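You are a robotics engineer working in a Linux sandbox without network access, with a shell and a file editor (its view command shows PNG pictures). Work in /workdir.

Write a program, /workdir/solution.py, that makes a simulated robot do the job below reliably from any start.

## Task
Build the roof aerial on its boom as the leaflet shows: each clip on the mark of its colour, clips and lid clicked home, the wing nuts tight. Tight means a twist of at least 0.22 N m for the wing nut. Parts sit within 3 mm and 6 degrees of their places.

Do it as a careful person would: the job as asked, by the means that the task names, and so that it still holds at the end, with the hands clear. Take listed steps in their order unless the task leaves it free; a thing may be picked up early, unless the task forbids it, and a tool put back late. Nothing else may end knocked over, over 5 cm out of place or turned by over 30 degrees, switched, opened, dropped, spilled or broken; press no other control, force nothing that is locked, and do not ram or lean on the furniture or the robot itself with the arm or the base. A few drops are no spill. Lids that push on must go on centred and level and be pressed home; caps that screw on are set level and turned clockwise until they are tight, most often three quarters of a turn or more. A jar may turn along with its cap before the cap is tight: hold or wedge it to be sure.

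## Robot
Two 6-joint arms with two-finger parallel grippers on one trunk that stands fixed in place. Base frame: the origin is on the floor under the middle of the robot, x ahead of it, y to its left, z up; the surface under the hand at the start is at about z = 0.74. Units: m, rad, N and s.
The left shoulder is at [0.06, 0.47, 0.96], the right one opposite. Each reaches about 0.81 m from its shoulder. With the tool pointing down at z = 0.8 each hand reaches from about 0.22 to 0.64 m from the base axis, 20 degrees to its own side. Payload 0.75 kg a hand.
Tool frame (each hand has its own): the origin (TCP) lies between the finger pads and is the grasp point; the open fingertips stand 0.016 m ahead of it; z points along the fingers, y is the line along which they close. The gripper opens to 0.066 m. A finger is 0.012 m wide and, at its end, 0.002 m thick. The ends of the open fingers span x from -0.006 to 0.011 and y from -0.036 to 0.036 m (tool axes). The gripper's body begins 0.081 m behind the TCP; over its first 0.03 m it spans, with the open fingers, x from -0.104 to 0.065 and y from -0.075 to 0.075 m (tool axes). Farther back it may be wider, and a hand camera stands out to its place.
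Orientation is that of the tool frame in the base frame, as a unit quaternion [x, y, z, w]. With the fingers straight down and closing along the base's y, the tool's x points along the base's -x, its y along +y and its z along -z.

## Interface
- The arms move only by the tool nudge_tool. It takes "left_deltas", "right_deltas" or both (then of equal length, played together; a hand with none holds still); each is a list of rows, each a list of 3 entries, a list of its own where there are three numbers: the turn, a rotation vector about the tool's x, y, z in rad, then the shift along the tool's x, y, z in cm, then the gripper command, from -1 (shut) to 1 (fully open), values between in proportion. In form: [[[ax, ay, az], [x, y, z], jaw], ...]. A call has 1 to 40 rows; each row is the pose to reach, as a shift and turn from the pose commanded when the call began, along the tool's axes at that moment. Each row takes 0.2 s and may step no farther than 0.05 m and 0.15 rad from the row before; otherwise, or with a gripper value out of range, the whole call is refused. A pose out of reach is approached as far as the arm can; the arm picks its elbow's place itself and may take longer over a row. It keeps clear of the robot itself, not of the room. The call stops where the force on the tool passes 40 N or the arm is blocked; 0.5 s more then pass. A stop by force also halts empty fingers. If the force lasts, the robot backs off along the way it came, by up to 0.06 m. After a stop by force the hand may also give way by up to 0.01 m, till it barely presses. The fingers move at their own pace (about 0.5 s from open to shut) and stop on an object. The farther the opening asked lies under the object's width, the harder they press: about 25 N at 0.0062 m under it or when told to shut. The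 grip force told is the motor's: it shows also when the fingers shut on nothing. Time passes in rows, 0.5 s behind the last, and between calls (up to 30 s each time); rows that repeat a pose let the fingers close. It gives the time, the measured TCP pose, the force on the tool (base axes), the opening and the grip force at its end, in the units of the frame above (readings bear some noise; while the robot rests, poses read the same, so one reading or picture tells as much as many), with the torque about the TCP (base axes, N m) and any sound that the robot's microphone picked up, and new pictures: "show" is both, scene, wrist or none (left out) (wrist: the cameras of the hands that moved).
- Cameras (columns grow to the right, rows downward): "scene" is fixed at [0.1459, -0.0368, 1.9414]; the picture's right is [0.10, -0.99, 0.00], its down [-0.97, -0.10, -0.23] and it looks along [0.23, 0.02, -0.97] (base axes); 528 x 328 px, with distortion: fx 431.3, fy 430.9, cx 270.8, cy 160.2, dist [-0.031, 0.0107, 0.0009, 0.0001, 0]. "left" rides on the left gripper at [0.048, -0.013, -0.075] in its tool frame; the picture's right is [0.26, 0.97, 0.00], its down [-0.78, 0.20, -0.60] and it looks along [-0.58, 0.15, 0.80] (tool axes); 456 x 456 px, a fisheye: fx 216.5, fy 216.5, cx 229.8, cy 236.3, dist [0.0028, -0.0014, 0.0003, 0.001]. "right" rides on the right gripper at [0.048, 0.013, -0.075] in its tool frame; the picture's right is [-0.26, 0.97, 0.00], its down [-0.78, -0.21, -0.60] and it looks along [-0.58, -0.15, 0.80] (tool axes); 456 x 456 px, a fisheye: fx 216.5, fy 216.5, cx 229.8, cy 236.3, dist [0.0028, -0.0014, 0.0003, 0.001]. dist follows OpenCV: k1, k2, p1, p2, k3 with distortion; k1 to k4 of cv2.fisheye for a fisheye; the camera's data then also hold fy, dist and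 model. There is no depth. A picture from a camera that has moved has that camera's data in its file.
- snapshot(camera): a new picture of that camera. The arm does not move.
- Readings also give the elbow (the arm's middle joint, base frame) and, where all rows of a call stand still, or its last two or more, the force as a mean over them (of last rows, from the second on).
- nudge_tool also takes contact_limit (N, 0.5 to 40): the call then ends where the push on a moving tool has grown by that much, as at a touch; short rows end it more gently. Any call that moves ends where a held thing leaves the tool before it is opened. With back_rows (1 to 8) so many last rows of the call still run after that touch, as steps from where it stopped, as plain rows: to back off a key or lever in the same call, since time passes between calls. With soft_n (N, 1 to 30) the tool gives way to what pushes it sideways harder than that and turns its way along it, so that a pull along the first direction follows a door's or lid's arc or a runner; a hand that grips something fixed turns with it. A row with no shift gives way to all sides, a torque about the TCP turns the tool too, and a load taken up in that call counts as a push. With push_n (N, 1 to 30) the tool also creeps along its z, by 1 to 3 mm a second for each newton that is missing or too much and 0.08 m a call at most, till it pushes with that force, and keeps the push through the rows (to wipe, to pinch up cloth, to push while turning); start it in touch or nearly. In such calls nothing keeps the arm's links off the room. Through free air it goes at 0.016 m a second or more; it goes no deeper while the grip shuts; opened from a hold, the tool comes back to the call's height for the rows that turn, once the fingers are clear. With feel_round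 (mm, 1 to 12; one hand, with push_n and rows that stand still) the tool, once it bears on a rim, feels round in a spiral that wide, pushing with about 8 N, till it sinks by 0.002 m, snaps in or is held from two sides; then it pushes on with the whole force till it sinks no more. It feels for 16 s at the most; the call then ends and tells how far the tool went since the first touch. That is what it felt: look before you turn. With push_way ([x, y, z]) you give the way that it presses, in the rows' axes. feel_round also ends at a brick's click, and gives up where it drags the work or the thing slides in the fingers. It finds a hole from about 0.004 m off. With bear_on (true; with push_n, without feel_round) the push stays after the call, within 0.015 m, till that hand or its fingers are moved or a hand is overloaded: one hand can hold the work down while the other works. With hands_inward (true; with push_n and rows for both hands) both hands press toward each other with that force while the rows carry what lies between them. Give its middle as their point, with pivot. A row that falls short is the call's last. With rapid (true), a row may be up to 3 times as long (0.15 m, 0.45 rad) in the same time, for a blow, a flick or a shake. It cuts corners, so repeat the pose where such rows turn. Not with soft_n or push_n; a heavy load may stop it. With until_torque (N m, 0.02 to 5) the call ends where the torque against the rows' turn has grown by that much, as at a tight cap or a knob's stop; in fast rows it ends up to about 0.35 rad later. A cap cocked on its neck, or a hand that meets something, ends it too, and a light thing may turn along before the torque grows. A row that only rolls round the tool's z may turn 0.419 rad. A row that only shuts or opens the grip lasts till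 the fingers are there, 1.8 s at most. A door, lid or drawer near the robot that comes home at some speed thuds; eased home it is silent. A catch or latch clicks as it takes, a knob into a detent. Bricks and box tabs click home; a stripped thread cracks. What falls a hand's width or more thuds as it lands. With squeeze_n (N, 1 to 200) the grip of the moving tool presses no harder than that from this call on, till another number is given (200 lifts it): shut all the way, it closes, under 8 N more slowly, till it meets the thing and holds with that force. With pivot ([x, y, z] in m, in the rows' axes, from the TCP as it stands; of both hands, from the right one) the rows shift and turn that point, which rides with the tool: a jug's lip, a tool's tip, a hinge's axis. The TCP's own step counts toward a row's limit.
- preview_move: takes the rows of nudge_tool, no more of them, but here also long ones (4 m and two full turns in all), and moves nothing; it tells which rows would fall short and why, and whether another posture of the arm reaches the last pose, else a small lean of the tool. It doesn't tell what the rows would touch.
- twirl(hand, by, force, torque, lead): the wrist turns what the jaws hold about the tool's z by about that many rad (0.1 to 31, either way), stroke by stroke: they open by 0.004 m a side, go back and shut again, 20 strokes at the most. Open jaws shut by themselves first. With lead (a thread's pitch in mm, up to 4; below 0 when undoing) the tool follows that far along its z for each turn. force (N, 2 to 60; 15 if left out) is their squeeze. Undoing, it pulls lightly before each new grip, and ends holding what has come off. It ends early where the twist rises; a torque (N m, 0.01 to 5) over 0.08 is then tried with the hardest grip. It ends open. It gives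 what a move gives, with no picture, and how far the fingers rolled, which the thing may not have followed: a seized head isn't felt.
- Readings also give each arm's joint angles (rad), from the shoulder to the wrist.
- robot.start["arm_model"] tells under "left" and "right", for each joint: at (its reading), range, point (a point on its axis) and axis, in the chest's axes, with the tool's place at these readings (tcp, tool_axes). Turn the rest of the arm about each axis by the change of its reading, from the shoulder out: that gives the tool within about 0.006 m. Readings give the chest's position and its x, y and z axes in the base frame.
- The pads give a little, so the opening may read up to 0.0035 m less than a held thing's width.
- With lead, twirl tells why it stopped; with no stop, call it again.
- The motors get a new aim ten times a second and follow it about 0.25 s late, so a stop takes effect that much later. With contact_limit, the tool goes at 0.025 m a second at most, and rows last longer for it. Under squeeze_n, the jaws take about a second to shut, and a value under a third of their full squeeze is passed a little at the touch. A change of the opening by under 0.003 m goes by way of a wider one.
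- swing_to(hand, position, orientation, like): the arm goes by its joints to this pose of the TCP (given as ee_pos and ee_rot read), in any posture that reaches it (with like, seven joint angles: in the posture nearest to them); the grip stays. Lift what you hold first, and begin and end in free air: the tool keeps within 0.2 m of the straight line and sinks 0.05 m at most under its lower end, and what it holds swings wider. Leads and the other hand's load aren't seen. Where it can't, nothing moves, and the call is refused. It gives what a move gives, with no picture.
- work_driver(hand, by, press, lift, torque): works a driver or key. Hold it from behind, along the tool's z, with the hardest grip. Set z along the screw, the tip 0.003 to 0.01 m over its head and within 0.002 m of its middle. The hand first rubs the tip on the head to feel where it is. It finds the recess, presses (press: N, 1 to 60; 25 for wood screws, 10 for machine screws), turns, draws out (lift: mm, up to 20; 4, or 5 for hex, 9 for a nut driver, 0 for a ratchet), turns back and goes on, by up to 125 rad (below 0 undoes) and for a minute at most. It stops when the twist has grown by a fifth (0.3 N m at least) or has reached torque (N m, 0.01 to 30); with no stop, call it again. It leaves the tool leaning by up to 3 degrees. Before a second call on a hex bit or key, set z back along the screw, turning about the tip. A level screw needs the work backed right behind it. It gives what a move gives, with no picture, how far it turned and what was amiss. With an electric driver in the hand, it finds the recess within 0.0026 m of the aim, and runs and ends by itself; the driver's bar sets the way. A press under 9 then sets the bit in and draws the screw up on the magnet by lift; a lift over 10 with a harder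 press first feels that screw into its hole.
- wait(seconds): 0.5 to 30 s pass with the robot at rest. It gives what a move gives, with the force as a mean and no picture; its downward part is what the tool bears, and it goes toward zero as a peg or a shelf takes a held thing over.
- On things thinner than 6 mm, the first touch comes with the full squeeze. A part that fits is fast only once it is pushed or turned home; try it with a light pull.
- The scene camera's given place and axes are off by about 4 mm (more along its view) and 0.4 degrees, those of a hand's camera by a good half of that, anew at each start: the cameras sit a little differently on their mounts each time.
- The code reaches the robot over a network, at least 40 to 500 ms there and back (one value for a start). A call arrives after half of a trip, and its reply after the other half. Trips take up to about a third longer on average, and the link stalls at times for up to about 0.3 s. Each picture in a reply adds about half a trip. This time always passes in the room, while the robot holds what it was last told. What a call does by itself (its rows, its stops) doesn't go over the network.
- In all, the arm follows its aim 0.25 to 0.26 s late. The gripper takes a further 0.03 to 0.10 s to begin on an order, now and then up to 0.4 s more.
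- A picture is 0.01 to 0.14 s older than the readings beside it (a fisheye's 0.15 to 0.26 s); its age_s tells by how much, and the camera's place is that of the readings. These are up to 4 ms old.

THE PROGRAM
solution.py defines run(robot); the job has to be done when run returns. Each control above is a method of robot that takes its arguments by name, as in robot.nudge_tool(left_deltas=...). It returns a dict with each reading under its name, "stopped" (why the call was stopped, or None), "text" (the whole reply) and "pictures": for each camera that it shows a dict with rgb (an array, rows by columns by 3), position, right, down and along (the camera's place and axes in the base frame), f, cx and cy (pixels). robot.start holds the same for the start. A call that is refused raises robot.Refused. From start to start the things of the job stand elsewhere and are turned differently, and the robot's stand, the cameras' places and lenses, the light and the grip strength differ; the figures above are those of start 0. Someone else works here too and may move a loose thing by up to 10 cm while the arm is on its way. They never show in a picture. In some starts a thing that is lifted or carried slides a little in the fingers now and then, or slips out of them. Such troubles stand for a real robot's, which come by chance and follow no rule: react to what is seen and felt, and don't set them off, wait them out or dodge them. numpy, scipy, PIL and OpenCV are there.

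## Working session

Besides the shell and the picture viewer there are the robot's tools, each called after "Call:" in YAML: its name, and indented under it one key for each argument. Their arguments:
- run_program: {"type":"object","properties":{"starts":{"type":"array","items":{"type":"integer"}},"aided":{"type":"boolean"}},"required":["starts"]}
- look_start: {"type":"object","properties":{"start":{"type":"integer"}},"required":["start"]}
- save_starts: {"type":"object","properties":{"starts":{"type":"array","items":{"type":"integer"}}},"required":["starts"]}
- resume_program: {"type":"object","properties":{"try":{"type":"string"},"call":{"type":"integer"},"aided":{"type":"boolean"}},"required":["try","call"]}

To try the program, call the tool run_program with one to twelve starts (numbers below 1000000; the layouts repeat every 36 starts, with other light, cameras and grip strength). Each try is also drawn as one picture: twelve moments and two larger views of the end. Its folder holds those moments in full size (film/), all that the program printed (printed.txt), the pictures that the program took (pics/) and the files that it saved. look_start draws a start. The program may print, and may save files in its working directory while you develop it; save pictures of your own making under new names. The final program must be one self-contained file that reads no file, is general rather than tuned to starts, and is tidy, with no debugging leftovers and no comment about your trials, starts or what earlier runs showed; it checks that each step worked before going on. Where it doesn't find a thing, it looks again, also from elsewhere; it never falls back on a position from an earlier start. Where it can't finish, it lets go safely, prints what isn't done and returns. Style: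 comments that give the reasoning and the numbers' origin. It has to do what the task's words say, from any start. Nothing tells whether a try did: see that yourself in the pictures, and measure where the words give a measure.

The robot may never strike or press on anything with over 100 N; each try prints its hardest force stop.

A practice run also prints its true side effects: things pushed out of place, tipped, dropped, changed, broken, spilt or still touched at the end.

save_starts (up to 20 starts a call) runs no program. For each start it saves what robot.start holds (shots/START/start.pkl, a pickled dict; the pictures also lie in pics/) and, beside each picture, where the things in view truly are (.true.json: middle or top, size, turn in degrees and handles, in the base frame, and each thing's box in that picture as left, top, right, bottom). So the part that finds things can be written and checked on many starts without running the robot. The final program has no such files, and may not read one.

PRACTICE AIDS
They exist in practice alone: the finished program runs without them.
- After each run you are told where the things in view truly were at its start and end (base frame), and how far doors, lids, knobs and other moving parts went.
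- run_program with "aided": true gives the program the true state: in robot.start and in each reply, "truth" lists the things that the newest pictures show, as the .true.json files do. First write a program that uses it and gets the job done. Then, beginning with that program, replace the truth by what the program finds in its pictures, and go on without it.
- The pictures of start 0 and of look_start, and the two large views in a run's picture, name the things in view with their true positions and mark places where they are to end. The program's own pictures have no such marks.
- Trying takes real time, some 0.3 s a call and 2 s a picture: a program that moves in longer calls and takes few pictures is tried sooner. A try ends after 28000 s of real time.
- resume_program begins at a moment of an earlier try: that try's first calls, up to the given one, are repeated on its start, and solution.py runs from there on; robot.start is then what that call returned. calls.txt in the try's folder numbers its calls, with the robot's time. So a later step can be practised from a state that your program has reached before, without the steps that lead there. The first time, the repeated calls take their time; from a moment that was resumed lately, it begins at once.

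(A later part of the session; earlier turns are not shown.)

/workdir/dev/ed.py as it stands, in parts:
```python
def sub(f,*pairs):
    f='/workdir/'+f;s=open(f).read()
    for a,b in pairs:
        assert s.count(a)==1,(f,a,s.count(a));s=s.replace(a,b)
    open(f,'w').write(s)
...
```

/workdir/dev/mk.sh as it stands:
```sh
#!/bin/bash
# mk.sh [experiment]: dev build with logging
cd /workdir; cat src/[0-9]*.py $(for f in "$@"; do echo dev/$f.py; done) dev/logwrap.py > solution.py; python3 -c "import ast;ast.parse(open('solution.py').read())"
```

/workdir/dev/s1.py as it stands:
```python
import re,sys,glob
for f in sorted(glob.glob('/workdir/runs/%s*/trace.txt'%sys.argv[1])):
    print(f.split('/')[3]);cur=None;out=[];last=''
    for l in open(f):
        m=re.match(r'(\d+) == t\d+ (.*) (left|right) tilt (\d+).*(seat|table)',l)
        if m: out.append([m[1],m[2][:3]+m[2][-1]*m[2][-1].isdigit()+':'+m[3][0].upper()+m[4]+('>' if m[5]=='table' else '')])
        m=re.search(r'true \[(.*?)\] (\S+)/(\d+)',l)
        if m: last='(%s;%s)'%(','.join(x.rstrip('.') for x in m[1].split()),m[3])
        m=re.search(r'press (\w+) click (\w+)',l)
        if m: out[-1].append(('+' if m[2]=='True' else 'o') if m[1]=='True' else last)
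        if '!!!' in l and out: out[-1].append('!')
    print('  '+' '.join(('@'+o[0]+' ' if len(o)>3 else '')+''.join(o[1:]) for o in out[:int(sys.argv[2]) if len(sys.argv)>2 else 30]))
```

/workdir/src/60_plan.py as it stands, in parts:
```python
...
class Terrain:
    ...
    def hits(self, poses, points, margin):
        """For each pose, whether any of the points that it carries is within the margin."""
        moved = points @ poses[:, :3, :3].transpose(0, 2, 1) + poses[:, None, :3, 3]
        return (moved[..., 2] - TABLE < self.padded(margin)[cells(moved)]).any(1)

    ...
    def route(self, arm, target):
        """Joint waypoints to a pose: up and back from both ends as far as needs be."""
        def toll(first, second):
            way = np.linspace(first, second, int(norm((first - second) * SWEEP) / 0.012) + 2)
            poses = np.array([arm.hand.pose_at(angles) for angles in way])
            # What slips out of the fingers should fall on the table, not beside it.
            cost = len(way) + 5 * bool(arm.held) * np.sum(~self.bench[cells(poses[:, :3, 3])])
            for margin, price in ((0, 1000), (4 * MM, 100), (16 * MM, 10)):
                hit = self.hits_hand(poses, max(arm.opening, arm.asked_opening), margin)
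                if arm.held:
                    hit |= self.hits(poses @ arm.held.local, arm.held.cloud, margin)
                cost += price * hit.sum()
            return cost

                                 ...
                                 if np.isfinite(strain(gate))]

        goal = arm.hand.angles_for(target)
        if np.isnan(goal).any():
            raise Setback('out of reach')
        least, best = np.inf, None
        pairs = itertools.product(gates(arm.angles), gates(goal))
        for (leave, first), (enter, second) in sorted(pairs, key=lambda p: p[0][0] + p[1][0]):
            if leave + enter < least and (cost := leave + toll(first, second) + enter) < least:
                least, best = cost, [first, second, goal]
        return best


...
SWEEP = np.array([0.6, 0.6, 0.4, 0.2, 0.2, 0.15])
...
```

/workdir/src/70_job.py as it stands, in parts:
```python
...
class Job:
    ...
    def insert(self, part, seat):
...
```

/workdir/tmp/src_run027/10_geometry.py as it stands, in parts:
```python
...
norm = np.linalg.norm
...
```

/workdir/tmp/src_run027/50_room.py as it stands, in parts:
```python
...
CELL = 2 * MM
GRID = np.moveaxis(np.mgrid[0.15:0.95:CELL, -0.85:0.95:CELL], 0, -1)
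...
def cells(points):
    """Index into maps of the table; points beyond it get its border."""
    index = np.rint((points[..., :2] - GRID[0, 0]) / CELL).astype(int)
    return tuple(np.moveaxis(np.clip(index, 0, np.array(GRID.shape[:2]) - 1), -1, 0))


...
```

```bash
cd /workdir && python3 - <<'E'
import sys; sys.path.insert(0,'dev')
from ed import *
sub('src/50_room.py',
("""    index = np.rint((points[..., :2] - GRID[0, 0]) / CELL).astype(int)
    return tuple(np.moveaxis(np.clip(index, 0, np.array(GRID.shape[:2]) - 1), -1, 0))
""","""    counts = [np.rint((points[..., axis] - GRID[0, 0, axis]) / CELL) for axis in (0, 1)]
    return tuple(count.clip(0, size - 1).astype(int) for count, size in zip(counts, GRID.shape))
"""))
sub('src/60_plan.py',
("""        moved = points @ poses[:, :3, :3].transpose(0, 2, 1) + poses[:, None, :3, 3]
""","""        moved = (poses[:, :3, :3] @ points.T + poses[:, :3, 3:]).transpose(0, 2, 1)
"""),
("""        def toll(first, second):
            way = np.linspace(first, second, int(norm((first - second) * SWEEP) / 0.012) + 2)
""","""        def length(first, second):
            return int(norm((first - second) * SWEEP) / 0.012) + 2

        def toll(first, second):
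            way = np.linspace(first, second, length(first, second))
"""),
("""            if leave + enter < least and (cost := leave + toll(first, second) + enter) < least:
""","""            if (leave + length(first, second) + enter < least
                    and (cost := leave + toll(first, second) + enter) < least):
"""))
E
dev/mk.sh; cd dev; python3 -m cProfile -o ../tmp/prof sim.py 30; python3 -c "
import pstats;pstats.Stats('../tmp/prof').sort_stats('cumtime').print_stats(22)" | cut -c1-150 | tail -24
```

```text
30 ok 226s 24 yel:R22w8> yel:R20 gre:R10 pur:R22w8s5> whi:R22w8> n3:L30w14> red:R0> red:L10 lid:L0> ora:R31w8> ora:L20 sad:L34w33> n1:L10w33>
    381/1    0.004    0.000  229.337  229.337 {built-in method builtins.exec}
        1    0.000    0.000  229.337  229.337 sim.py:1(<module>)
        1    0.004    0.004  226.609  226.609 /workdir/solution.py:1951(build)
       24    0.002    0.000  214.187    8.924 /workdir/solution.py:1906(next_move)
      437    0.341    0.001  211.742    0.485 /workdir/solution.py:1460(best_take)
   221058    4.877    0.000  188.343    0.001 /workdir/solution.py:1417(effort)
     9001    0.907    0.000  106.462    0.012 /workdir/solution.py:1494(to_table)
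   130280    1.115    0.000  104.344    0.001 /workdir/solution.py:1448(takes)
     8775    0.077    0.000  101.220    0.012 /workdir/solution.py:1508(onward)
     8754    0.057    0.000  101.212    0.012 /workdir/solution.py:1920(<lambda>)
   214364    0.992    0.000   98.728    0.000 /workdir/solution.py:1357(hits_hand)
   452546   62.709    0.000   98.370    0.000 /workdir/solution.py:1352(hits)
   663174    0.748    0.000   83.948    0.000 /workdir/solution.py:1420(<genexpr>)
   442116    3.044    0.000   67.448    0.000 /workdir/solution.py:705(rough_angles)
       41    0.009    0.000   65.928    1.608 /workdir/solution.py:1911(shut_in_by)
   444116   21.046    0.000   45.806    0.000 /workdir/solution.py:303(joint_angles)
   475929   18.242    0.000   30.216    0.000 /workdir/solution.py:926(cells)
       39    5.251    0.135   27.924    0.716 /workdir/solution.py:1477(spots)
  2173415    4.827    0.000   22.205    0.000 /workdir/solution.py:31(pose)
   505267    1.339    0.000   15.184    0.000 /workdir/solution.py:694(stand)
```

```bash
cd /workdir && dev/mk.sh trace && rm -rf tmp/src_run030 && cp -r src tmp/src_run030 && df -h . | tail -1
```

```text
/dev/vda        252G  7.3G   74G   9% /
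```

Call:
run_program:
  starts: [66,72,75,78,79,81,86]
  aided: true

```text
start 66: the program ran to its end; ended at 1873 s after 1081 calls; force stops 0; side effects: none; picture: runs/030_start66/film.png
truly, at the start (base frame, m): flat reflector middle [0.45, 0.392, 0.75], turned -92.0 degrees; mast saddle middle [0.711, 0.358, 0.748], turned -58.0 degrees; mast strap middle [0.49, 0.534, 0.747], turned 35.0 degrees; red director middle [0.31, -0.213, 0.753], turned -1.0 degrees; orange director middle [0.394, -0.127, 0.753], turned -177.0 degrees; yellow director middle [0.71, -0.185, 0.753], turned -91.0 degrees; green director middle [0.616, -0.481, 0.753], turned 164.0 degrees; blue director middle [0.505, -0.391, 0.753], turned -41.0 degrees; purple director middle [0.57, -0.115, 0.753], turned -119.0 degrees; white director middle [0.72, -0.266, 0.753], turned -121.0 degrees; folded dipole middle [0.498, 0.447, 0.758], turned -90.0 degrees; dipole lid middle [0.391, 0.007, 0.752], turned 14.0 degrees; wing nut middle [0.553, 0.177, 0.751], turned -170.0 degrees; wing nut middle [0.556, 0.267, 0.751], turned 130.0 degrees; wing nut middle [0.581, 0.029, 0.751], turned 174.0 degrees; aerial boom middle [0.485, 0.06, 0.792], turned -90.0 degrees
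truly, at the end (base frame, m): flat reflector middle [0.485, 0.182, 0.786], turned -90.0 degrees; mast saddle middle [0.485, 0.281, 0.796], turned 90.0 degrees; mast strap middle [0.485, 0.281, 0.811], turned -90.0 degrees; red director middle [0.485, 0.06, 0.79], turned 90.0 degrees; orange director middle [0.485, 0.016, 0.79], turned 90.0 degrees; yellow director middle [0.485, -0.028, 0.79], turned -89.0 degrees; green director middle [0.485, -0.072, 0.79], turned 91.0 degrees; blue director middle [0.485, -0.116, 0.79], turned -90.0 degrees; purple director middle [0.485, -0.16, 0.79], turned -89.0 degrees; white director middle [0.485, -0.204, 0.79], turned -90.0 degrees; folded dipole middle [0.485, 0.12, 0.794], turned -90.0 degrees; dipole lid middle [0.485, 0.119, 0.82], turned 90.0 degrees; wing nut middle [0.485, 0.182, 0.808], turned -97.0 degrees; wing nut middle [0.485, 0.24, 0.818], turned 79.0 degrees; wing nut middle [0.485, 0.324, 0.818], turned 107.0 degrees; address label middle [0.449, 0.695, 0.815], turned -90.0 degrees
Trying the yellow director again: it is not where it was.
calls 1082 pics 143 cpu 413 wall 1949 MB 592

start 72: the program ran to its end; ended at 1856 s after 1242 calls; force stops 3, the hardest at 57 N; side effects: none; picture: runs/030_start72/film.png
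truly, at the start (base frame, m): flat reflector middle [0.341, 0.206, 0.75], turned -15.0 degrees; mast saddle middle [0.536, 0.501, 0.748], turned -5.0 degrees; mast strap middle [0.4, 0.517, 0.747], turned -169.0 degrees; red director middle [0.552, -0.362, 0.753], turned -3.0 degrees; orange director middle [0.327, -0.193, 0.753], turned -11.0 degrees; yellow director middle [0.658, -0.227, 0.753], turned 104.0 degrees; green director middle [0.557, -0.101, 0.753], turned -151.0 degrees; blue director middle [0.675, -0.368, 0.753], turned 54.0 degrees; purple director middle [0.397, -0.181, 0.753], turned 178.0 degrees; white director middle [0.452, -0.434, 0.753], turned 122.0 degrees; folded dipole middle [0.525, 0.422, 0.758], turned -84.0 degrees; dipole lid middle [0.568, 0.16, 0.752], turned -131.0 degrees; wing nut middle [0.425, 0.25, 0.751], turned 122.0 degrees; wing nut middle [0.607, 0.555, 0.751], turned 47.0 degrees; address label middle [0.449, 0.695, 0.815], turned -90.0 degrees; label feeder middle [0.486, 0.695, 0.777], turned -90.0 degrees
truly, at the end (base frame, m): flat reflector middle [0.484, 0.182, 0.786], turned 90.0 degrees; mast saddle middle [0.484, 0.283, 0.796], turned -90.0 degrees; mast strap middle [0.484, 0.283, 0.811], turned 90.0 degrees; red director middle [0.485, 0.06, 0.79], turned 91.0 degrees; orange director middle [0.485, 0.016, 0.79], turned 90.0 degrees; yellow director middle [0.485, -0.028, 0.79], turned 90.0 degrees; green director middle [0.485, -0.072, 0.79], turned 90.0 degrees; blue director middle [0.485, -0.116, 0.79], turned 90.0 degrees; purple director middle [0.485, -0.16, 0.79], turned 90.0 degrees; white director middle [0.485, -0.204, 0.79], turned 90.0 degrees; folded dipole middle [0.485, 0.12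, 0.794], turned -90.0 degrees; dipole lid middle [0.485, 0.121, 0.82], turned -90.0 degrees; wing nut middle [0.485, 0.324, 0.818], turned -43.0 degrees; wing nut middle [0.485, 0.24, 0.818], turned -100.0 degrees; address label middle [0.449, 0.695, 0.815], turned -90.0 degrees; label feeder middle [0.486, 0.695, 0.777], turned -90.0 degrees
calls 1243 pics 138 cpu 264 wall 1918 MB 559

start 75: the program ran to its end; ended at 1769 s after 1011 calls; force stops 0; side effects: none; picture: runs/030_start75/film.png
truly, at the start (base frame, m): flat reflector middle [0.404, 0.351, 0.75], turned -93.0 degrees; mast saddle middle [0.323, 0.249, 0.748], turned 91.0 degrees; mast strap middle [0.573, 0.51, 0.747], turned -106.0 degrees; red director middle [0.423, -0.435, 0.753], turned 26.0 degrees; orange director middle [0.515, -0.532, 0.753], turned 170.0 degrees; yellow director middle [0.659, -0.421, 0.753], turned -142.0 degrees; green director middle [0.316, -0.363, 0.753], turned 7.0 degrees; blue director middle [0.509, -0.144, 0.753], turned 61.0 degrees; purple director middle [0.665, -0.253, 0.753], turned 75.0 degrees; white director middle [0.368, -0.203, 0.753], turned -35.0 degrees; folded dipole middle [0.394, 0.413, 0.758], turned -92.0 degrees; dipole lid middle [0.536, 0.261, 0.752], turned 27.0 degrees; wing nut middle [0.534, 0.023, 0.751], turned -118.0 degrees; wing nut middle [0.383, 0.244, 0.751], turned 171.0 degrees; wing nut middle [0.475, 0.137, 0.751], turned -120.0 degrees; aerial boom middle [0.435, 0.01, 0.792], turned -90.0 degrees
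truly, at the end (base frame, m): flat reflector middle [0.435, 0.131, 0.786], turned -90.0 degrees; mast saddle middle [0.435, 0.232, 0.796], turned 90.0 degrees; mast strap middle [0.435, 0.232, 0.811], turned -90.0 degrees; red director middle [0.435, 0.01, 0.79], turned -89.0 degrees; orange director middle [0.435, -0.034, 0.79], turned 91.0 degrees; yellow director middle [0.435, -0.078, 0.79], turned -89.0 degrees; green director middle [0.435, -0.122, 0.79], turned -89.0 degrees; blue director middle [0.435, -0.166, 0.79], turned 90.0 degrees; purple director middle [0.435, -0.21, 0.79], turned 90.0 degrees; white director middle [0.435, -0.254, 0.79], turned -89.0 degrees; folded dipole middle [0.435, 0.07, 0.794], turned -91.0 degrees; dipole lid middle [0.435, 0.07, 0.819], turned 90.0 degrees; wing nut middle [0.435, 0.274, 0.818], turned 140.0 degrees; wing nut middle [0.435, 0.19, 0.818], turned 80.0 degrees; wing nut middle [0.435, 0.132, 0.808], turned -69.0 degrees; address label middle [0.399, 0.645, 0.815], turned -90.0 degrees
calls 1012 pics 128 cpu 345 wall 1826 MB 567

start 78: the program ran to its end; ended at 1552 s after 945 calls; force stops 0; side effects: none; picture: runs/030_start78/film.png
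truly, at the start (base frame, m): flat reflector middle [0.481, 0.405, 0.75], turned -88.0 degrees; mast saddle middle [0.603, 0.281, 0.748], turned -86.0 degrees; mast strap middle [0.396, 0.648, 0.747], turned 93.0 degrees; red director middle [0.594, -0.091, 0.753], turned -152.0 degrees; orange director middle [0.373, -0.134, 0.753], turned -156.0 degrees; yellow director middle [0.528, -0.434, 0.753], turned 2.0 degrees; green director middle [0.382, -0.358, 0.753], turned 23.0 degrees; blue director middle [0.6, -0.307, 0.753], turned 105.0 degrees; purple director middle [0.477, -0.35, 0.753], turned 7.0 degrees; white director middle [0.646, -0.249, 0.753], turned -87.0 degrees; folded dipole middle [0.497, 0.494, 0.758], turned -98.0 degrees; dipole lid middle [0.578, 0.048, 0.752], turned 153.0 degrees; wing nut middle [0.321, 0.086, 0.751], turned 71.0 degrees; wing nut middle [0.404, 0.273, 0.751], turned 142.0 degrees; wing nut middle [0.48, 0.581, 0.751], turned 0.0 degrees; aerial boom middle [0.485, 0.06, 0.792], turned -90.0 degrees
truly, at the end (base frame, m): flat reflector middle [0.485, 0.181, 0.786], turned -90.0 degrees; mast saddle middle [0.486, 0.282, 0.796], turned -90.0 degrees; mast strap middle [0.486, 0.282, 0.811], turned 90.0 degrees; red director middle [0.485, 0.06, 0.79], turned -90.0 degrees; orange director middle [0.485, 0.016, 0.79], turned -89.0 degrees; yellow director middle [0.485, -0.028, 0.79], turned -89.0 degrees; green director middle [0.485, -0.072, 0.79], turned -90.0 degrees; blue director middle [0.485, -0.116, 0.79], turned 90.0 degrees; purple director middle [0.485, -0.16, 0.79], turned -90.0 degrees; white director middle [0.485, -0.204, 0.79], turned -89.0 degrees; folded dipole middle [0.485, 0.12, 0.794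], turned -90.0 degrees; dipole lid middle [0.485, 0.12, 0.819], turned 90.0 degrees; wing nut middle [0.485, 0.182, 0.808], turned 64.0 degrees; wing nut middle [0.485, 0.324, 0.818], turned 87.0 degrees; wing nut middle [0.485, 0.24, 0.818], turned -96.0 degrees; address label middle [0.449, 0.695, 0.815], turned -90.0 degrees
Trying the strap again: it slipped out of the fingers.
calls 946 pics 134 cpu 295 wall 1656 MB 581

start 79: the program ran to its end; ended at 1607 s after 949 calls; force stops 0; side effects: none; picture: runs/030_start79/film.png
truly, at the start (base frame, m): flat reflector middle [0.51, 0.298, 0.75], turned -90.0 degrees; mast saddle middle [0.441, 0.431, 0.748], turned 155.0 degrees; mast strap middle [0.612, 0.465, 0.747], turned 71.0 degrees; red director middle [0.391, -0.239, 0.753], turned 17.0 degrees; orange director middle [0.297, -0.444, 0.753], turned 178.0 degrees; yellow director middle [0.586, -0.462, 0.753], turned -5.0 degrees; green director middle [0.7, -0.483, 0.753], turned 126.0 degrees; blue director middle [0.454, -0.44, 0.753], turned 168.0 degrees; purple director middle [0.544, -0.251, 0.753], turned 16.0 degrees; white director middle [0.362, -0.457, 0.753], turned 172.0 degrees; folded dipole middle [0.479, 0.353, 0.758], turned -92.0 degrees; dipole lid middle [0.36, -0.022, 0.752], turned 129.0 degrees; wing nut middle [0.557, 0.204, 0.751], turned -166.0 degrees; wing nut middle [0.392, -0.089, 0.751], turned -62.0 degrees; wing nut middle [0.381, 0.045, 0.751], turned -173.0 degrees; aerial boom middle [0.485, -0.04, 0.792], turned -90.0 degrees
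truly, at the end (base frame, m): flat reflector middle [0.485, 0.083, 0.786], turned 90.0 degrees; mast saddle middle [0.485, 0.182, 0.796], turned 90.0 degrees; mast strap middle [0.485, 0.183, 0.811], turned -90.0 degrees; red director middle [0.485, -0.04, 0.79], turned -90.0 degrees; orange director middle [0.485, -0.084, 0.79], turned 90.0 degrees; yellow director middle [0.485, -0.128, 0.79], turned -90.0 degrees; green director middle [0.485, -0.172, 0.79], turned 90.0 degrees; blue director middle [0.485, -0.216, 0.79], turned 90.0 degrees; purple director middle [0.485, -0.26, 0.79], turned 90.0 degrees; white director middle [0.485, -0.304, 0.79], turned 90.0 degrees; folded dipole middle [0.485, 0.02, 0.794], turned 90.0 degrees; dipole lid middle [0.485, 0.02, 0.819], turned 90.0 degrees; wing nut middle [0.485, 0.224, 0.818], turned -112.0 degrees; wing nut middle [0.485, 0.082, 0.808], turned -100.0 degrees; wing nut middle [0.485, 0.14, 0.818], turned 147.0 degrees; address label middle [0.449, 0.595, 0.815], turned -90.0 degrees
truly, parts that move: brown mailer right inner wall turns from 90 (shut) to 0 (open) degrees: 0 at the start, 0 to 0 on the way, 0 at the end; brown mailer right wall top turns from 90 (shut) to 0 (open) degrees: 0 at the start, 0 to 0 on the way, 0 at the end
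calls 950 pics 118 cpu 285 wall 1736 MB 541

start 81: the program ran to its end; ended at 1433 s after 903 calls; force stops 0; side effects: none; picture: runs/030_start81/film.png
truly, at the start (base frame, m): flat reflector middle [0.633, 0.398, 0.75], turned -88.0 degrees; mast saddle middle [0.43, 0.562, 0.748], turned -154.0 degrees; mast strap middle [0.607, 0.549, 0.747], turned 76.0 degrees; red director middle [0.475, -0.485, 0.753], turned 121.0 degrees; orange director middle [0.345, -0.356, 0.753], turned -171.0 degrees; yellow director middle [0.724, -0.22, 0.753], turned -20.0 degrees; green director middle [0.568, -0.132, 0.753], turned -40.0 degrees; blue director middle [0.658, -0.334, 0.753], turned 176.0 degrees; purple director middle [0.356, -0.192, 0.753], turned 122.0 degrees; white director middle [0.489, -0.327, 0.753], turned 6.0 degrees; folded dipole middle [0.436, 0.461, 0.758], turned -94.0 degrees; dipole lid middle [0.374, -0.025, 0.752], turned 22.0 degrees; wing nut middle [0.332, 0.176, 0.751], turned -162.0 degrees; wing nut middle [0.56, 0.233, 0.751], turned -56.0 degrees; wing nut middle [0.424, 0.16, 0.751], turned 157.0 degrees; aerial boom middle [0.485, 0.06, 0.792], turned -90.0 degrees
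truly, at the end (base frame, m): flat reflector middle [0.485, 0.181, 0.786], turned -90.0 degrees; mast saddle middle [0.485, 0.282, 0.796], turned 90.0 degrees; mast strap middle [0.485, 0.283, 0.811], turned -90.0 degrees; red director middle [0.485, 0.06, 0.79], turned -90.0 degrees; orange director middle [0.485, 0.016, 0.79], turned -90.0 degrees; yellow director middle [0.485, -0.028, 0.79], turned -90.0 degrees; green director middle [0.485, -0.072, 0.79], turned -90.0 degrees; blue director middle [0.485, -0.116, 0.79], turned 90.0 degrees; purple director middle [0.485, -0.16, 0.79], turned 90.0 degrees; white director middle [0.485, -0.204, 0.79], turned -90.0 degrees; folded dipole middle [0.485, 0.12, 0.794], turned -90.0 degrees; dipole lid middle [0.485, 0.12, 0.819], turned 90.0 degrees; wing nut middle [0.485, 0.24, 0.818], turned 143.0 degrees; wing nut middle [0.485, 0.324, 0.818], turned -44.0 degrees; wing nut middle [0.485, 0.182, 0.808], turned 140.0 degrees; address label middle [0.449, 0.695, 0.815], turned -90.0 degrees
Trying the red director again: it has moved.
calls 904 pics 121 cpu 252 wall 1543 MB 572

start 86: the program ran to its end; ended at 1613 s after 947 calls; force stops 0; side effects: none; picture: runs/030_start86/film.png
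truly, at the start (base frame, m): flat reflector middle [0.71, 0.301, 0.75], turned -92.0 degrees; mast saddle middle [0.384, 0.526, 0.748], turned 101.0 degrees; mast strap middle [0.584, 0.474, 0.747], turned 168.0 degrees; red director middle [0.607, -0.376, 0.753], turned -2.0 degrees; orange director middle [0.519, -0.389, 0.753], turned 22.0 degrees; yellow director middle [0.422, -0.17, 0.753], turned -35.0 degrees; green director middle [0.44, -0.407, 0.753], turned -7.0 degrees; blue director middle [0.661, -0.363, 0.753], turned 5.0 degrees; purple director middle [0.62, -0.044, 0.753], turned -158.0 degrees; white director middle [0.634, -0.194, 0.753], turned -148.0 degrees; folded dipole middle [0.528, 0.393, 0.758], turned -92.0 degrees; dipole lid middle [0.453, 0.078, 0.752], turned -106.0 degrees; wing nut middle [0.442, 0.327, 0.751], turned 160.0 degrees; wing nut middle [0.425, -0.031, 0.751], turned -43.0 degrees; wing nut middle [0.486, 0.463, 0.751], turned -27.0 degrees; aerial boom middle [0.535, 0.01, 0.792], turned -90.0 degrees
truly, at the end (base frame, m): 
Trying the lid again: it is not where it was.
Trying the reflector again: it does not go home.
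Trying the reflector again: it slipped out of the fingers.
Trying the reflector again: it has slid in the fingers.
Trying the reflector again: the fingers missed it.
Trying the reflector again: it has moved.
Trying the reflector again: it does not go home.
Trying the reflector again: it has slid in the fingers.
Trying the reflector again: it has slid in the fingers.
Trying the reflector again: it has slid in the fingers.
Trying the reflector again: it has slid in the fingers.
Stopped: the reflector was tried too often. Not fitted: reflector, strap, wing nut 1, wing nut 2, wing nut 3.
calls 948 pics 210 cpu 394 wall 1690 MB 585
```

```bash
cd /workdir; python3 dev/s1.py 030 40
```

```text
030_start66
  yel:R22>! yel:R20+ gre:R10+ blu:R0+ pur:R22> pur:R0+ whi:R22> whi:R0+ win3:L30> red:R0> red:L10+ lid:L0> ora:L41> ora:L20+ dip:L0+ lid:L0o sad:L25> sad:L0o win1:L0> ref:L0o str:L0o win1:L0o win2:L0o win3:L0o
030_start72
  red:R0> red:L10+ ora:R30+ yel:R20+ gre:R10> @166 gre:R0(0,-135,54;0)+ blu:R20o pur:R0+ whi:R0+ lid:L10> dip:L0+ lid:L0+ sad:L0o @476 ref:L0(0,121,61;1)o str:L0o win1:L0o @716 win2:L0o!! win3:L43> win3:L0o
030_start75
  ora:R0+ yel:R10+ gre:R10+ blu:R10> blu:R0+ pur:R20> pur:R0+ whi:R10> whi:R0+ win3:L20> red:R10+ dip:L0+ lid:L0o sad:L0o win1:L20> ref:L0o str:L10o win1:L0o win2:L10> win2:L0o win3:L0o
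030_start78
  ora:L30+ yel:R20+ gre:R0+ blu:R0+ pur:R0+ whi:R20+ lid:L30> red:R22> red:L10+ dip:L0+ lid:L0+ sad:L0o ref:L0o str:L20>! str:L20> str:L0o win1:L0o win2:L0o win3:L0o
030_start79
  red:R10+ yel:R0+ gre:R20+ blu:R0+ pur:R0+ whi:R0+ win1:R0> ora:R0+ lid:L0> win2:L0> dip:L20+ lid:L20+ sad:L0o ref:L0o str:L0o win1:L0o win2:L0o @768 win3:L0(2,261,86;4)o
030_start81
  red:R0> red:L10! red:L10+ ora:R30+ yel:R28> yel:R20+ gre:R10+ blu:R20+ pur:R0+ whi:R0+ win1:L0> dip:L0+ lid:L10+ sad:L0o win2:L0> ref:L20o str:L0o win1:L0o win2:L0o win3:L0o
030_start86
  red:R40+ ora:R30+ yel:R20+ pur:R31> gre:R10+ blu:R10> blu:R0+ pur:R0o whi:R30> whi:R0+ lid:L0>! lid:L0> dip:L20+ lid:L20+ @464 sad:L0(-1,223,73;1)o @521 ref:L10(88,122,56;3)(87,120,57;4)(87,121,57;4)(87,122,57;3)(85,120,57;4)(88,122,57;4)! ref:L0! ref:L20! ref:L0! ref:L0! @746 ref:L0(12,123,76;178)(13,121,76;178)(16,121,76;178)(15,121,76;178)(16,120,76;178)(14,122,75;180)! ref:L0! ref:L0! ref:L0! @926 ref:L0!!
```

```bash
cd /workdir && sed -n '/reflector.*seat/,$p' runs/030_start86/trace.txt | cut -c1-170 | head -90
```

```text
521 == t880 reflector left tilt 10 w26 firm 1 slide 4 cost 1.0 seat
524   look free w34.1 boom 0.00 part 0.84 0.56 true [175. 291.  10.] -92.0/0 err [-87.8   2.7   0.7] 0/0 
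530   look held w25.0 boom 0.00 part 0.75 0.51 true [175. 242.  46.] -126.0/1 err [-70.7  51.7   0.6] 0/1 
532   look held w25.0 boom 0.89 part 0.72 0.35 true [ 88. 124.  72.] -89.0/9 err [-84.4  -1.8  14.2] 0/8 off [ 2.1 39.8  8.4]
537   look held w25.0 boom 0.92 part 0.70 0.37 true [ 86. 122.  66.] -90.0/4 err [-85.6  -1.1   2.9] 1/0 off [ 1.2 22.3  0.5]
547   look held w25.0 boom 0.96 part 0.67 0.36 true [ 88. 122.  72.] -90.0/4 err [-86.2  -0.6   0.9] 1/1 off [ 2.  26.4  0.7]
549   look held w25.0 boom 0.95 part 0.71 0.39 true [ 86. 124.  66.] -89.0/4 err [-85.5  -1.8   2.3] 0/0 off [ 0.4 21.8  0.6]
553   rub [-1.7  0.9] z 819.2 [-3.6  2.3  7.9]
554   rubbed z 819.0 [-4.3  3.5  5.9]
556   look held w25.0 boom 0.00 part 0.70 0.38 true [ 88. 122.  56.] -90.0/3 err [-86.2  -0.5   2.2] 1/1 off [ 1.8 11.7  0.7]
556   press False click False Fz [0.5, 3.3, 7.9, 5.9, 6.9] [ 1.8 11.7  0.7]
558   look held w25.0 boom 0.95 part 0.72 0.39 true [ 86. 124.  66.] -90.0/4 err [-86.1  -1.1   2.7] 1/1 off [ 1.  22.2  0.9]
563   look held w25.0 boom 0.94 part 0.69 0.37 true [ 85. 121.  68.] -90.0/4 err [-85.2   0.5   1.9] 0/0 off [ 0.6 23.4  0.8]
568   rub [-1.9  1.6] z 820.1 [-2.3  1.9  9.2]
569   rubbed z 820.0 [ 1.8 -3.2  9.9]
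571   look held w25.0 boom 0.98 part 0.71 0.40 true [ 87. 120.  57.] -91.0/4 err [-85.8   1.    1.4] 0/1 off [ 1.5 11.9  1.5]
571   press False click False Fz [0.6, 7.2, 9.2, 9.9, 7.4] [ 1.5 11.9  1.5]
573   look held w25.0 boom 0.92 part 0.69 0.37 true [ 84. 120.  70.] -91.0/4 err [-85.4   1.2   2.5] 1/0 off [ 1.7 26.   1.2]
576   look held w25.0 boom 0.96 part 0.72 0.42 true [ 87. 123.  67.] -90.0/4 err [-85.2  -1.6   1.3] 1/0 off [ 1.9 21.8  0.2]
584   look held w25.0 boom 0.96 part 0.69 0.41 true [ 86. 124.  67.] -90.0/4 err [-84.8  -1.5   2. ] 1/0 off [ 1.3 22.5  0.4]
586   look held w25.0 boom 0.93 part 0.69 0.41 true [ 86. 122.  67.] -90.0/4 err [-85.   -1.    2.2] 1/0 off [ 1.4 22.6  0.2]
590   rub [-1.   1.6] z 819.8 [-1.1  0.6  5.9]
591   rubbed z 819.3 [-0.1  0.9  8.7]
593   look held w25.0 boom 0.00 part 0.70 0.40 true [ 87. 121.  57.] -90.0/4 err [-85.3  -0.4   1.3] 0/0 off [ 2.2 11.8  0.6]
593   press False click False Fz [0.3, 6.6, 5.9, 8.7, 5.3] [ 2.2 11.8  0.6]
595   look held w25.0 boom 0.97 part 0.71 0.39 true [ 85. 123.  66.] -90.0/4 err [-85.2  -1.3   2.7] 1/1 off [ 0.4 22.2  0.7]
604   look held w25.0 boom 0.96 part 0.70 0.40 true [ 85. 124.  69.] -90.0/4 err [-85.2  -0.7   1.8] 1/0 off [ 1.3 24.3  0.4]
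609   rub [-1.7 -0.2] z 819.6 [-4.8  3.6  6. ]
610   rubbed z 820.3 [-1.8  1.1  6.7]
612   look held w25.0 boom 1.00 part 0.71 0.40 true [ 87. 122.  57.] -90.0/3 err [-85.3  -1.4   1.5] 1/1 off [ 2.3 12.   0.9]
612   press False click False Fz [1.1, 3.0, 6.0, 6.7, 1.5] [ 2.3 12.   0.9]
614   look held w25.0 boom 0.95 part 0.69 0.39 true [ 86. 124.  74.] -90.0/3 err [-85.   -1.2   1.4] 1/1 off [ 1.3 28.8  0.7]
619   look held w25.0 boom 0.93 part 0.71 0.40 true [ 84. 123.  68.] -90.0/4 err [-84.4  -1.2   1.4] 1/0 off [ 0.4 22.9  0.2]
623   rub [-0.9 -1.2] z 820.1 [-1.2  0.9  4.7]
624   rubbed z 819.6 [-2.3  1.4  5.9]
626   look held w25.0 boom 0.00 part 0.71 0.41 true [ 85. 120.  57.] -90.0/4 err [-84.8  -0.6   1.7] 0/1 off [ 2.7 12.2  0.7]
626   press False click False Fz [1.2, -0.2, 4.7, 5.9, 1.6] [ 2.7 12.2  0.7]
628   look held w25.0 boom 0.96 part 0.70 0.41 true [ 84. 123.  70.] -90.0/4 err [-84.7   0.2   1.8] 0/0 off [ 1.4 25.3  0.4]
635   look held w25.0 boom 0.96 part 0.70 0.40 true [ 85. 123.  65.] -90.0/4 err [-84.7  -0.4   2.7] 1/0 off [ 0.7 21.2  0.6]
639   rub [0.4 0.5] z 819.2 [-1.9  1.   5.4]
640   rubbed z 819.6 [ 1.7 -1.4  6.7]
642   look held w25.0 boom 1.00 part 0.73 0.42 true [ 88. 122.  57.] -91.0/4 err [-84.6   0.3   1.6] 1/0 off [ 3.5 12.1  0.7]
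642   press False click False Fz [0.3, 0.9, 5.4, 6.7, 2.6] [ 3.5 12.1  0.7]
643 !!! move it does not go home
643 free_hand reflector
645   look held w25.0 boom 0.00 part 0.72 0.40 true [147. 294.  26.] -106.0/12 err [-79.6  20.7  16.9] 1/11 
651   look free w34.0 boom 0.73 part 0.70 0.49 true [149. 297.  10.] -106.0/0 err [-83.4  22.1   0.7] 1/0 
651 == t1075 reflector left tilt 0 w26 firm 1 slide 0 cost 0.6 seat
653   look free w34.0 boom 0.85 part 0.76 0.56 true [149. 297.  10.] -106.0/0 err [-83.4  22.1   0.7] 1/0 
667   look held w25.0 boom 0.90 part 0.77 0.49 true [149. 295.  49.] -105.0/0 err [-83.   22.7   0. ] 0/0 
668   * None stopped in row 15 (left hand): the held thing left the tool; the commanded pose 
668 !!! move it slipped out of the fingers
668 free_hand reflector
672 seek reflector
691 find reflector True 3 [615.9 195.7 739.9] tilt 0
691   sought true [ 99. 168.  12.] 18.0/179 err [-4.9 11.3 -1.8] 1/0
691 == t1148 reflector left tilt 20 w26 firm 1 slide 4 cost 1.3 seat
694   look free w34.0 boom 0.00 part 0.77 0.31 true [ 99. 168.  12.] 18.0/179 err [-3.9 12.9 -1.8] 1/0 
702   look held w25.0 boom 0.00 part 0.82 0.48 true [102. 186.  50.] 19.0/179 err [ -5.5  18.3 -17.8] 0/3 
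704   look held w25.0 boom 0.86 part 0.83 0.53 true [ 17. 120. 106.] 90.0/178 err [-17.2   0.4 -15.8] 1/1 off [ 1.8 43.7  1.1]
704 !!! move it has slid in the fingers
704 free_hand reflector
706   look held w25.0 boom 0.80 part 0.85 0.55 true [ 47. 325.  37.] 75.0/180 err [-18.8   6.1 -16.8] 0/2 
712   look free w34.0 boom 0.00 part 0.67 0.25 true [ 43. 333.  10.] 74.0/180 err [-14.8   4.1   0.4] 1/0 
712 == t1194 reflector left tilt 0 w26 firm 1 slide 0 cost 0.6 seat
714   look free w34.0 boom 0.00 part 0.64 0.30 true [ 43. 333.  10.] 74.0/180 err [-19.3   2.7   0.4] 1/0 
718 !!! move the fingers missed it
718 free_hand reflector
722 seek reflector
743 find reflector True 3 [574.3 327.7 732.2] tilt 7
743   sought true [ 44. 319.  10.] 86.0/180 err [10.7 -5.5 -7.6] 0/7
743 == t1254 reflector left tilt 0 w26 firm 1 slide 0 cost 0.6 seat
746   look free w34.0 boom 0.58 part 0.86 0.45 true [ 44. 319.  10.] 86.0/180 err [ 12.   -1.2 -11.4] 0/7 
746 !!! move it has moved
746 free_hand None
746 == t1268 reflector left tilt 0 w26 firm 1 slide 0 cost 0.6 seat
748   look free w34.0 boom 0.78 part 0.82 0.52 true [ 44. 319.  10.] 86.0/180 err [ 12.2  -0.4 -13.1] 1/6 
761   look held w25.5 boom 0.73 part 0.79 0.54 true [ 39. 319.  46.] 86.0/177 err [ 13.5  -0.7 -16.8] 1/6 
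763   look held w25.5 boom 0.92 part 0.82 0.59 true [ 16. 120. 106.] -90.0/177 err [-12.1   0.7 -17.9] 0/1 off [ 4.2 41.6  0.5]
769   look held w25.5 boom 0.00 part 0.82 0.60 true [ 13. 121.  84.] -90.0/177 err [-12.3   0.4 -18.1] 1/1 off [ 1.1 19.4  0.7]
773   look held w25.5 boom 0.00 part 0.82 0.60 true [ 13. 122.  88.] -90.0/177 err [-13.    0.2 -17.9] 0/0 off [ 0.2 23.6  0.5]
778   rub [-2.7  0.7] z 821.2 [ 1.4 -1.2 10. ]
779   rubbed z 820.9 [ 1.2  0.5 11.4]
781   look held w25.5 boom 0.00 part 0.85 0.60 true [ 12. 123.  76.] -90.0/178 err [-13.5   0.1 -17.5] 1/1 off [ 1.9 12.   0.8]
781   press False click False Fz [0.8, 8.3, 10.0, 11.4, 10.6] [ 1.9 12.   0.8]
783   look held w25.5 boom 0.00 part 0.82 0.61 true [ 13. 124.  88.] -90.0/178 err [-13.7  -0.  -17. ] 1/0 off [ 2.1 24.5  0.6]
786   look held w25.5 boom 0.00 part 0.83 0.61 true [ 13. 122.  86.] -90.0/178 err [-13.4   0.3 -17.2] 0/1 off [ 0.6 22.3  0.8]
790   rub [-0.4  0.1] z 821.6 [ 0.6 -1.7 13.9]
791   rubbed z 820.8 [-6.7  5.1  6.5]
793   look held w25.5 boom 0.00 part 0.80 0.60 true [ 13. 121.  76.] -90.0/178 err [-13.6   0.3 -17.3] 0/1 off [ 0.8 12.1  0.6]
```

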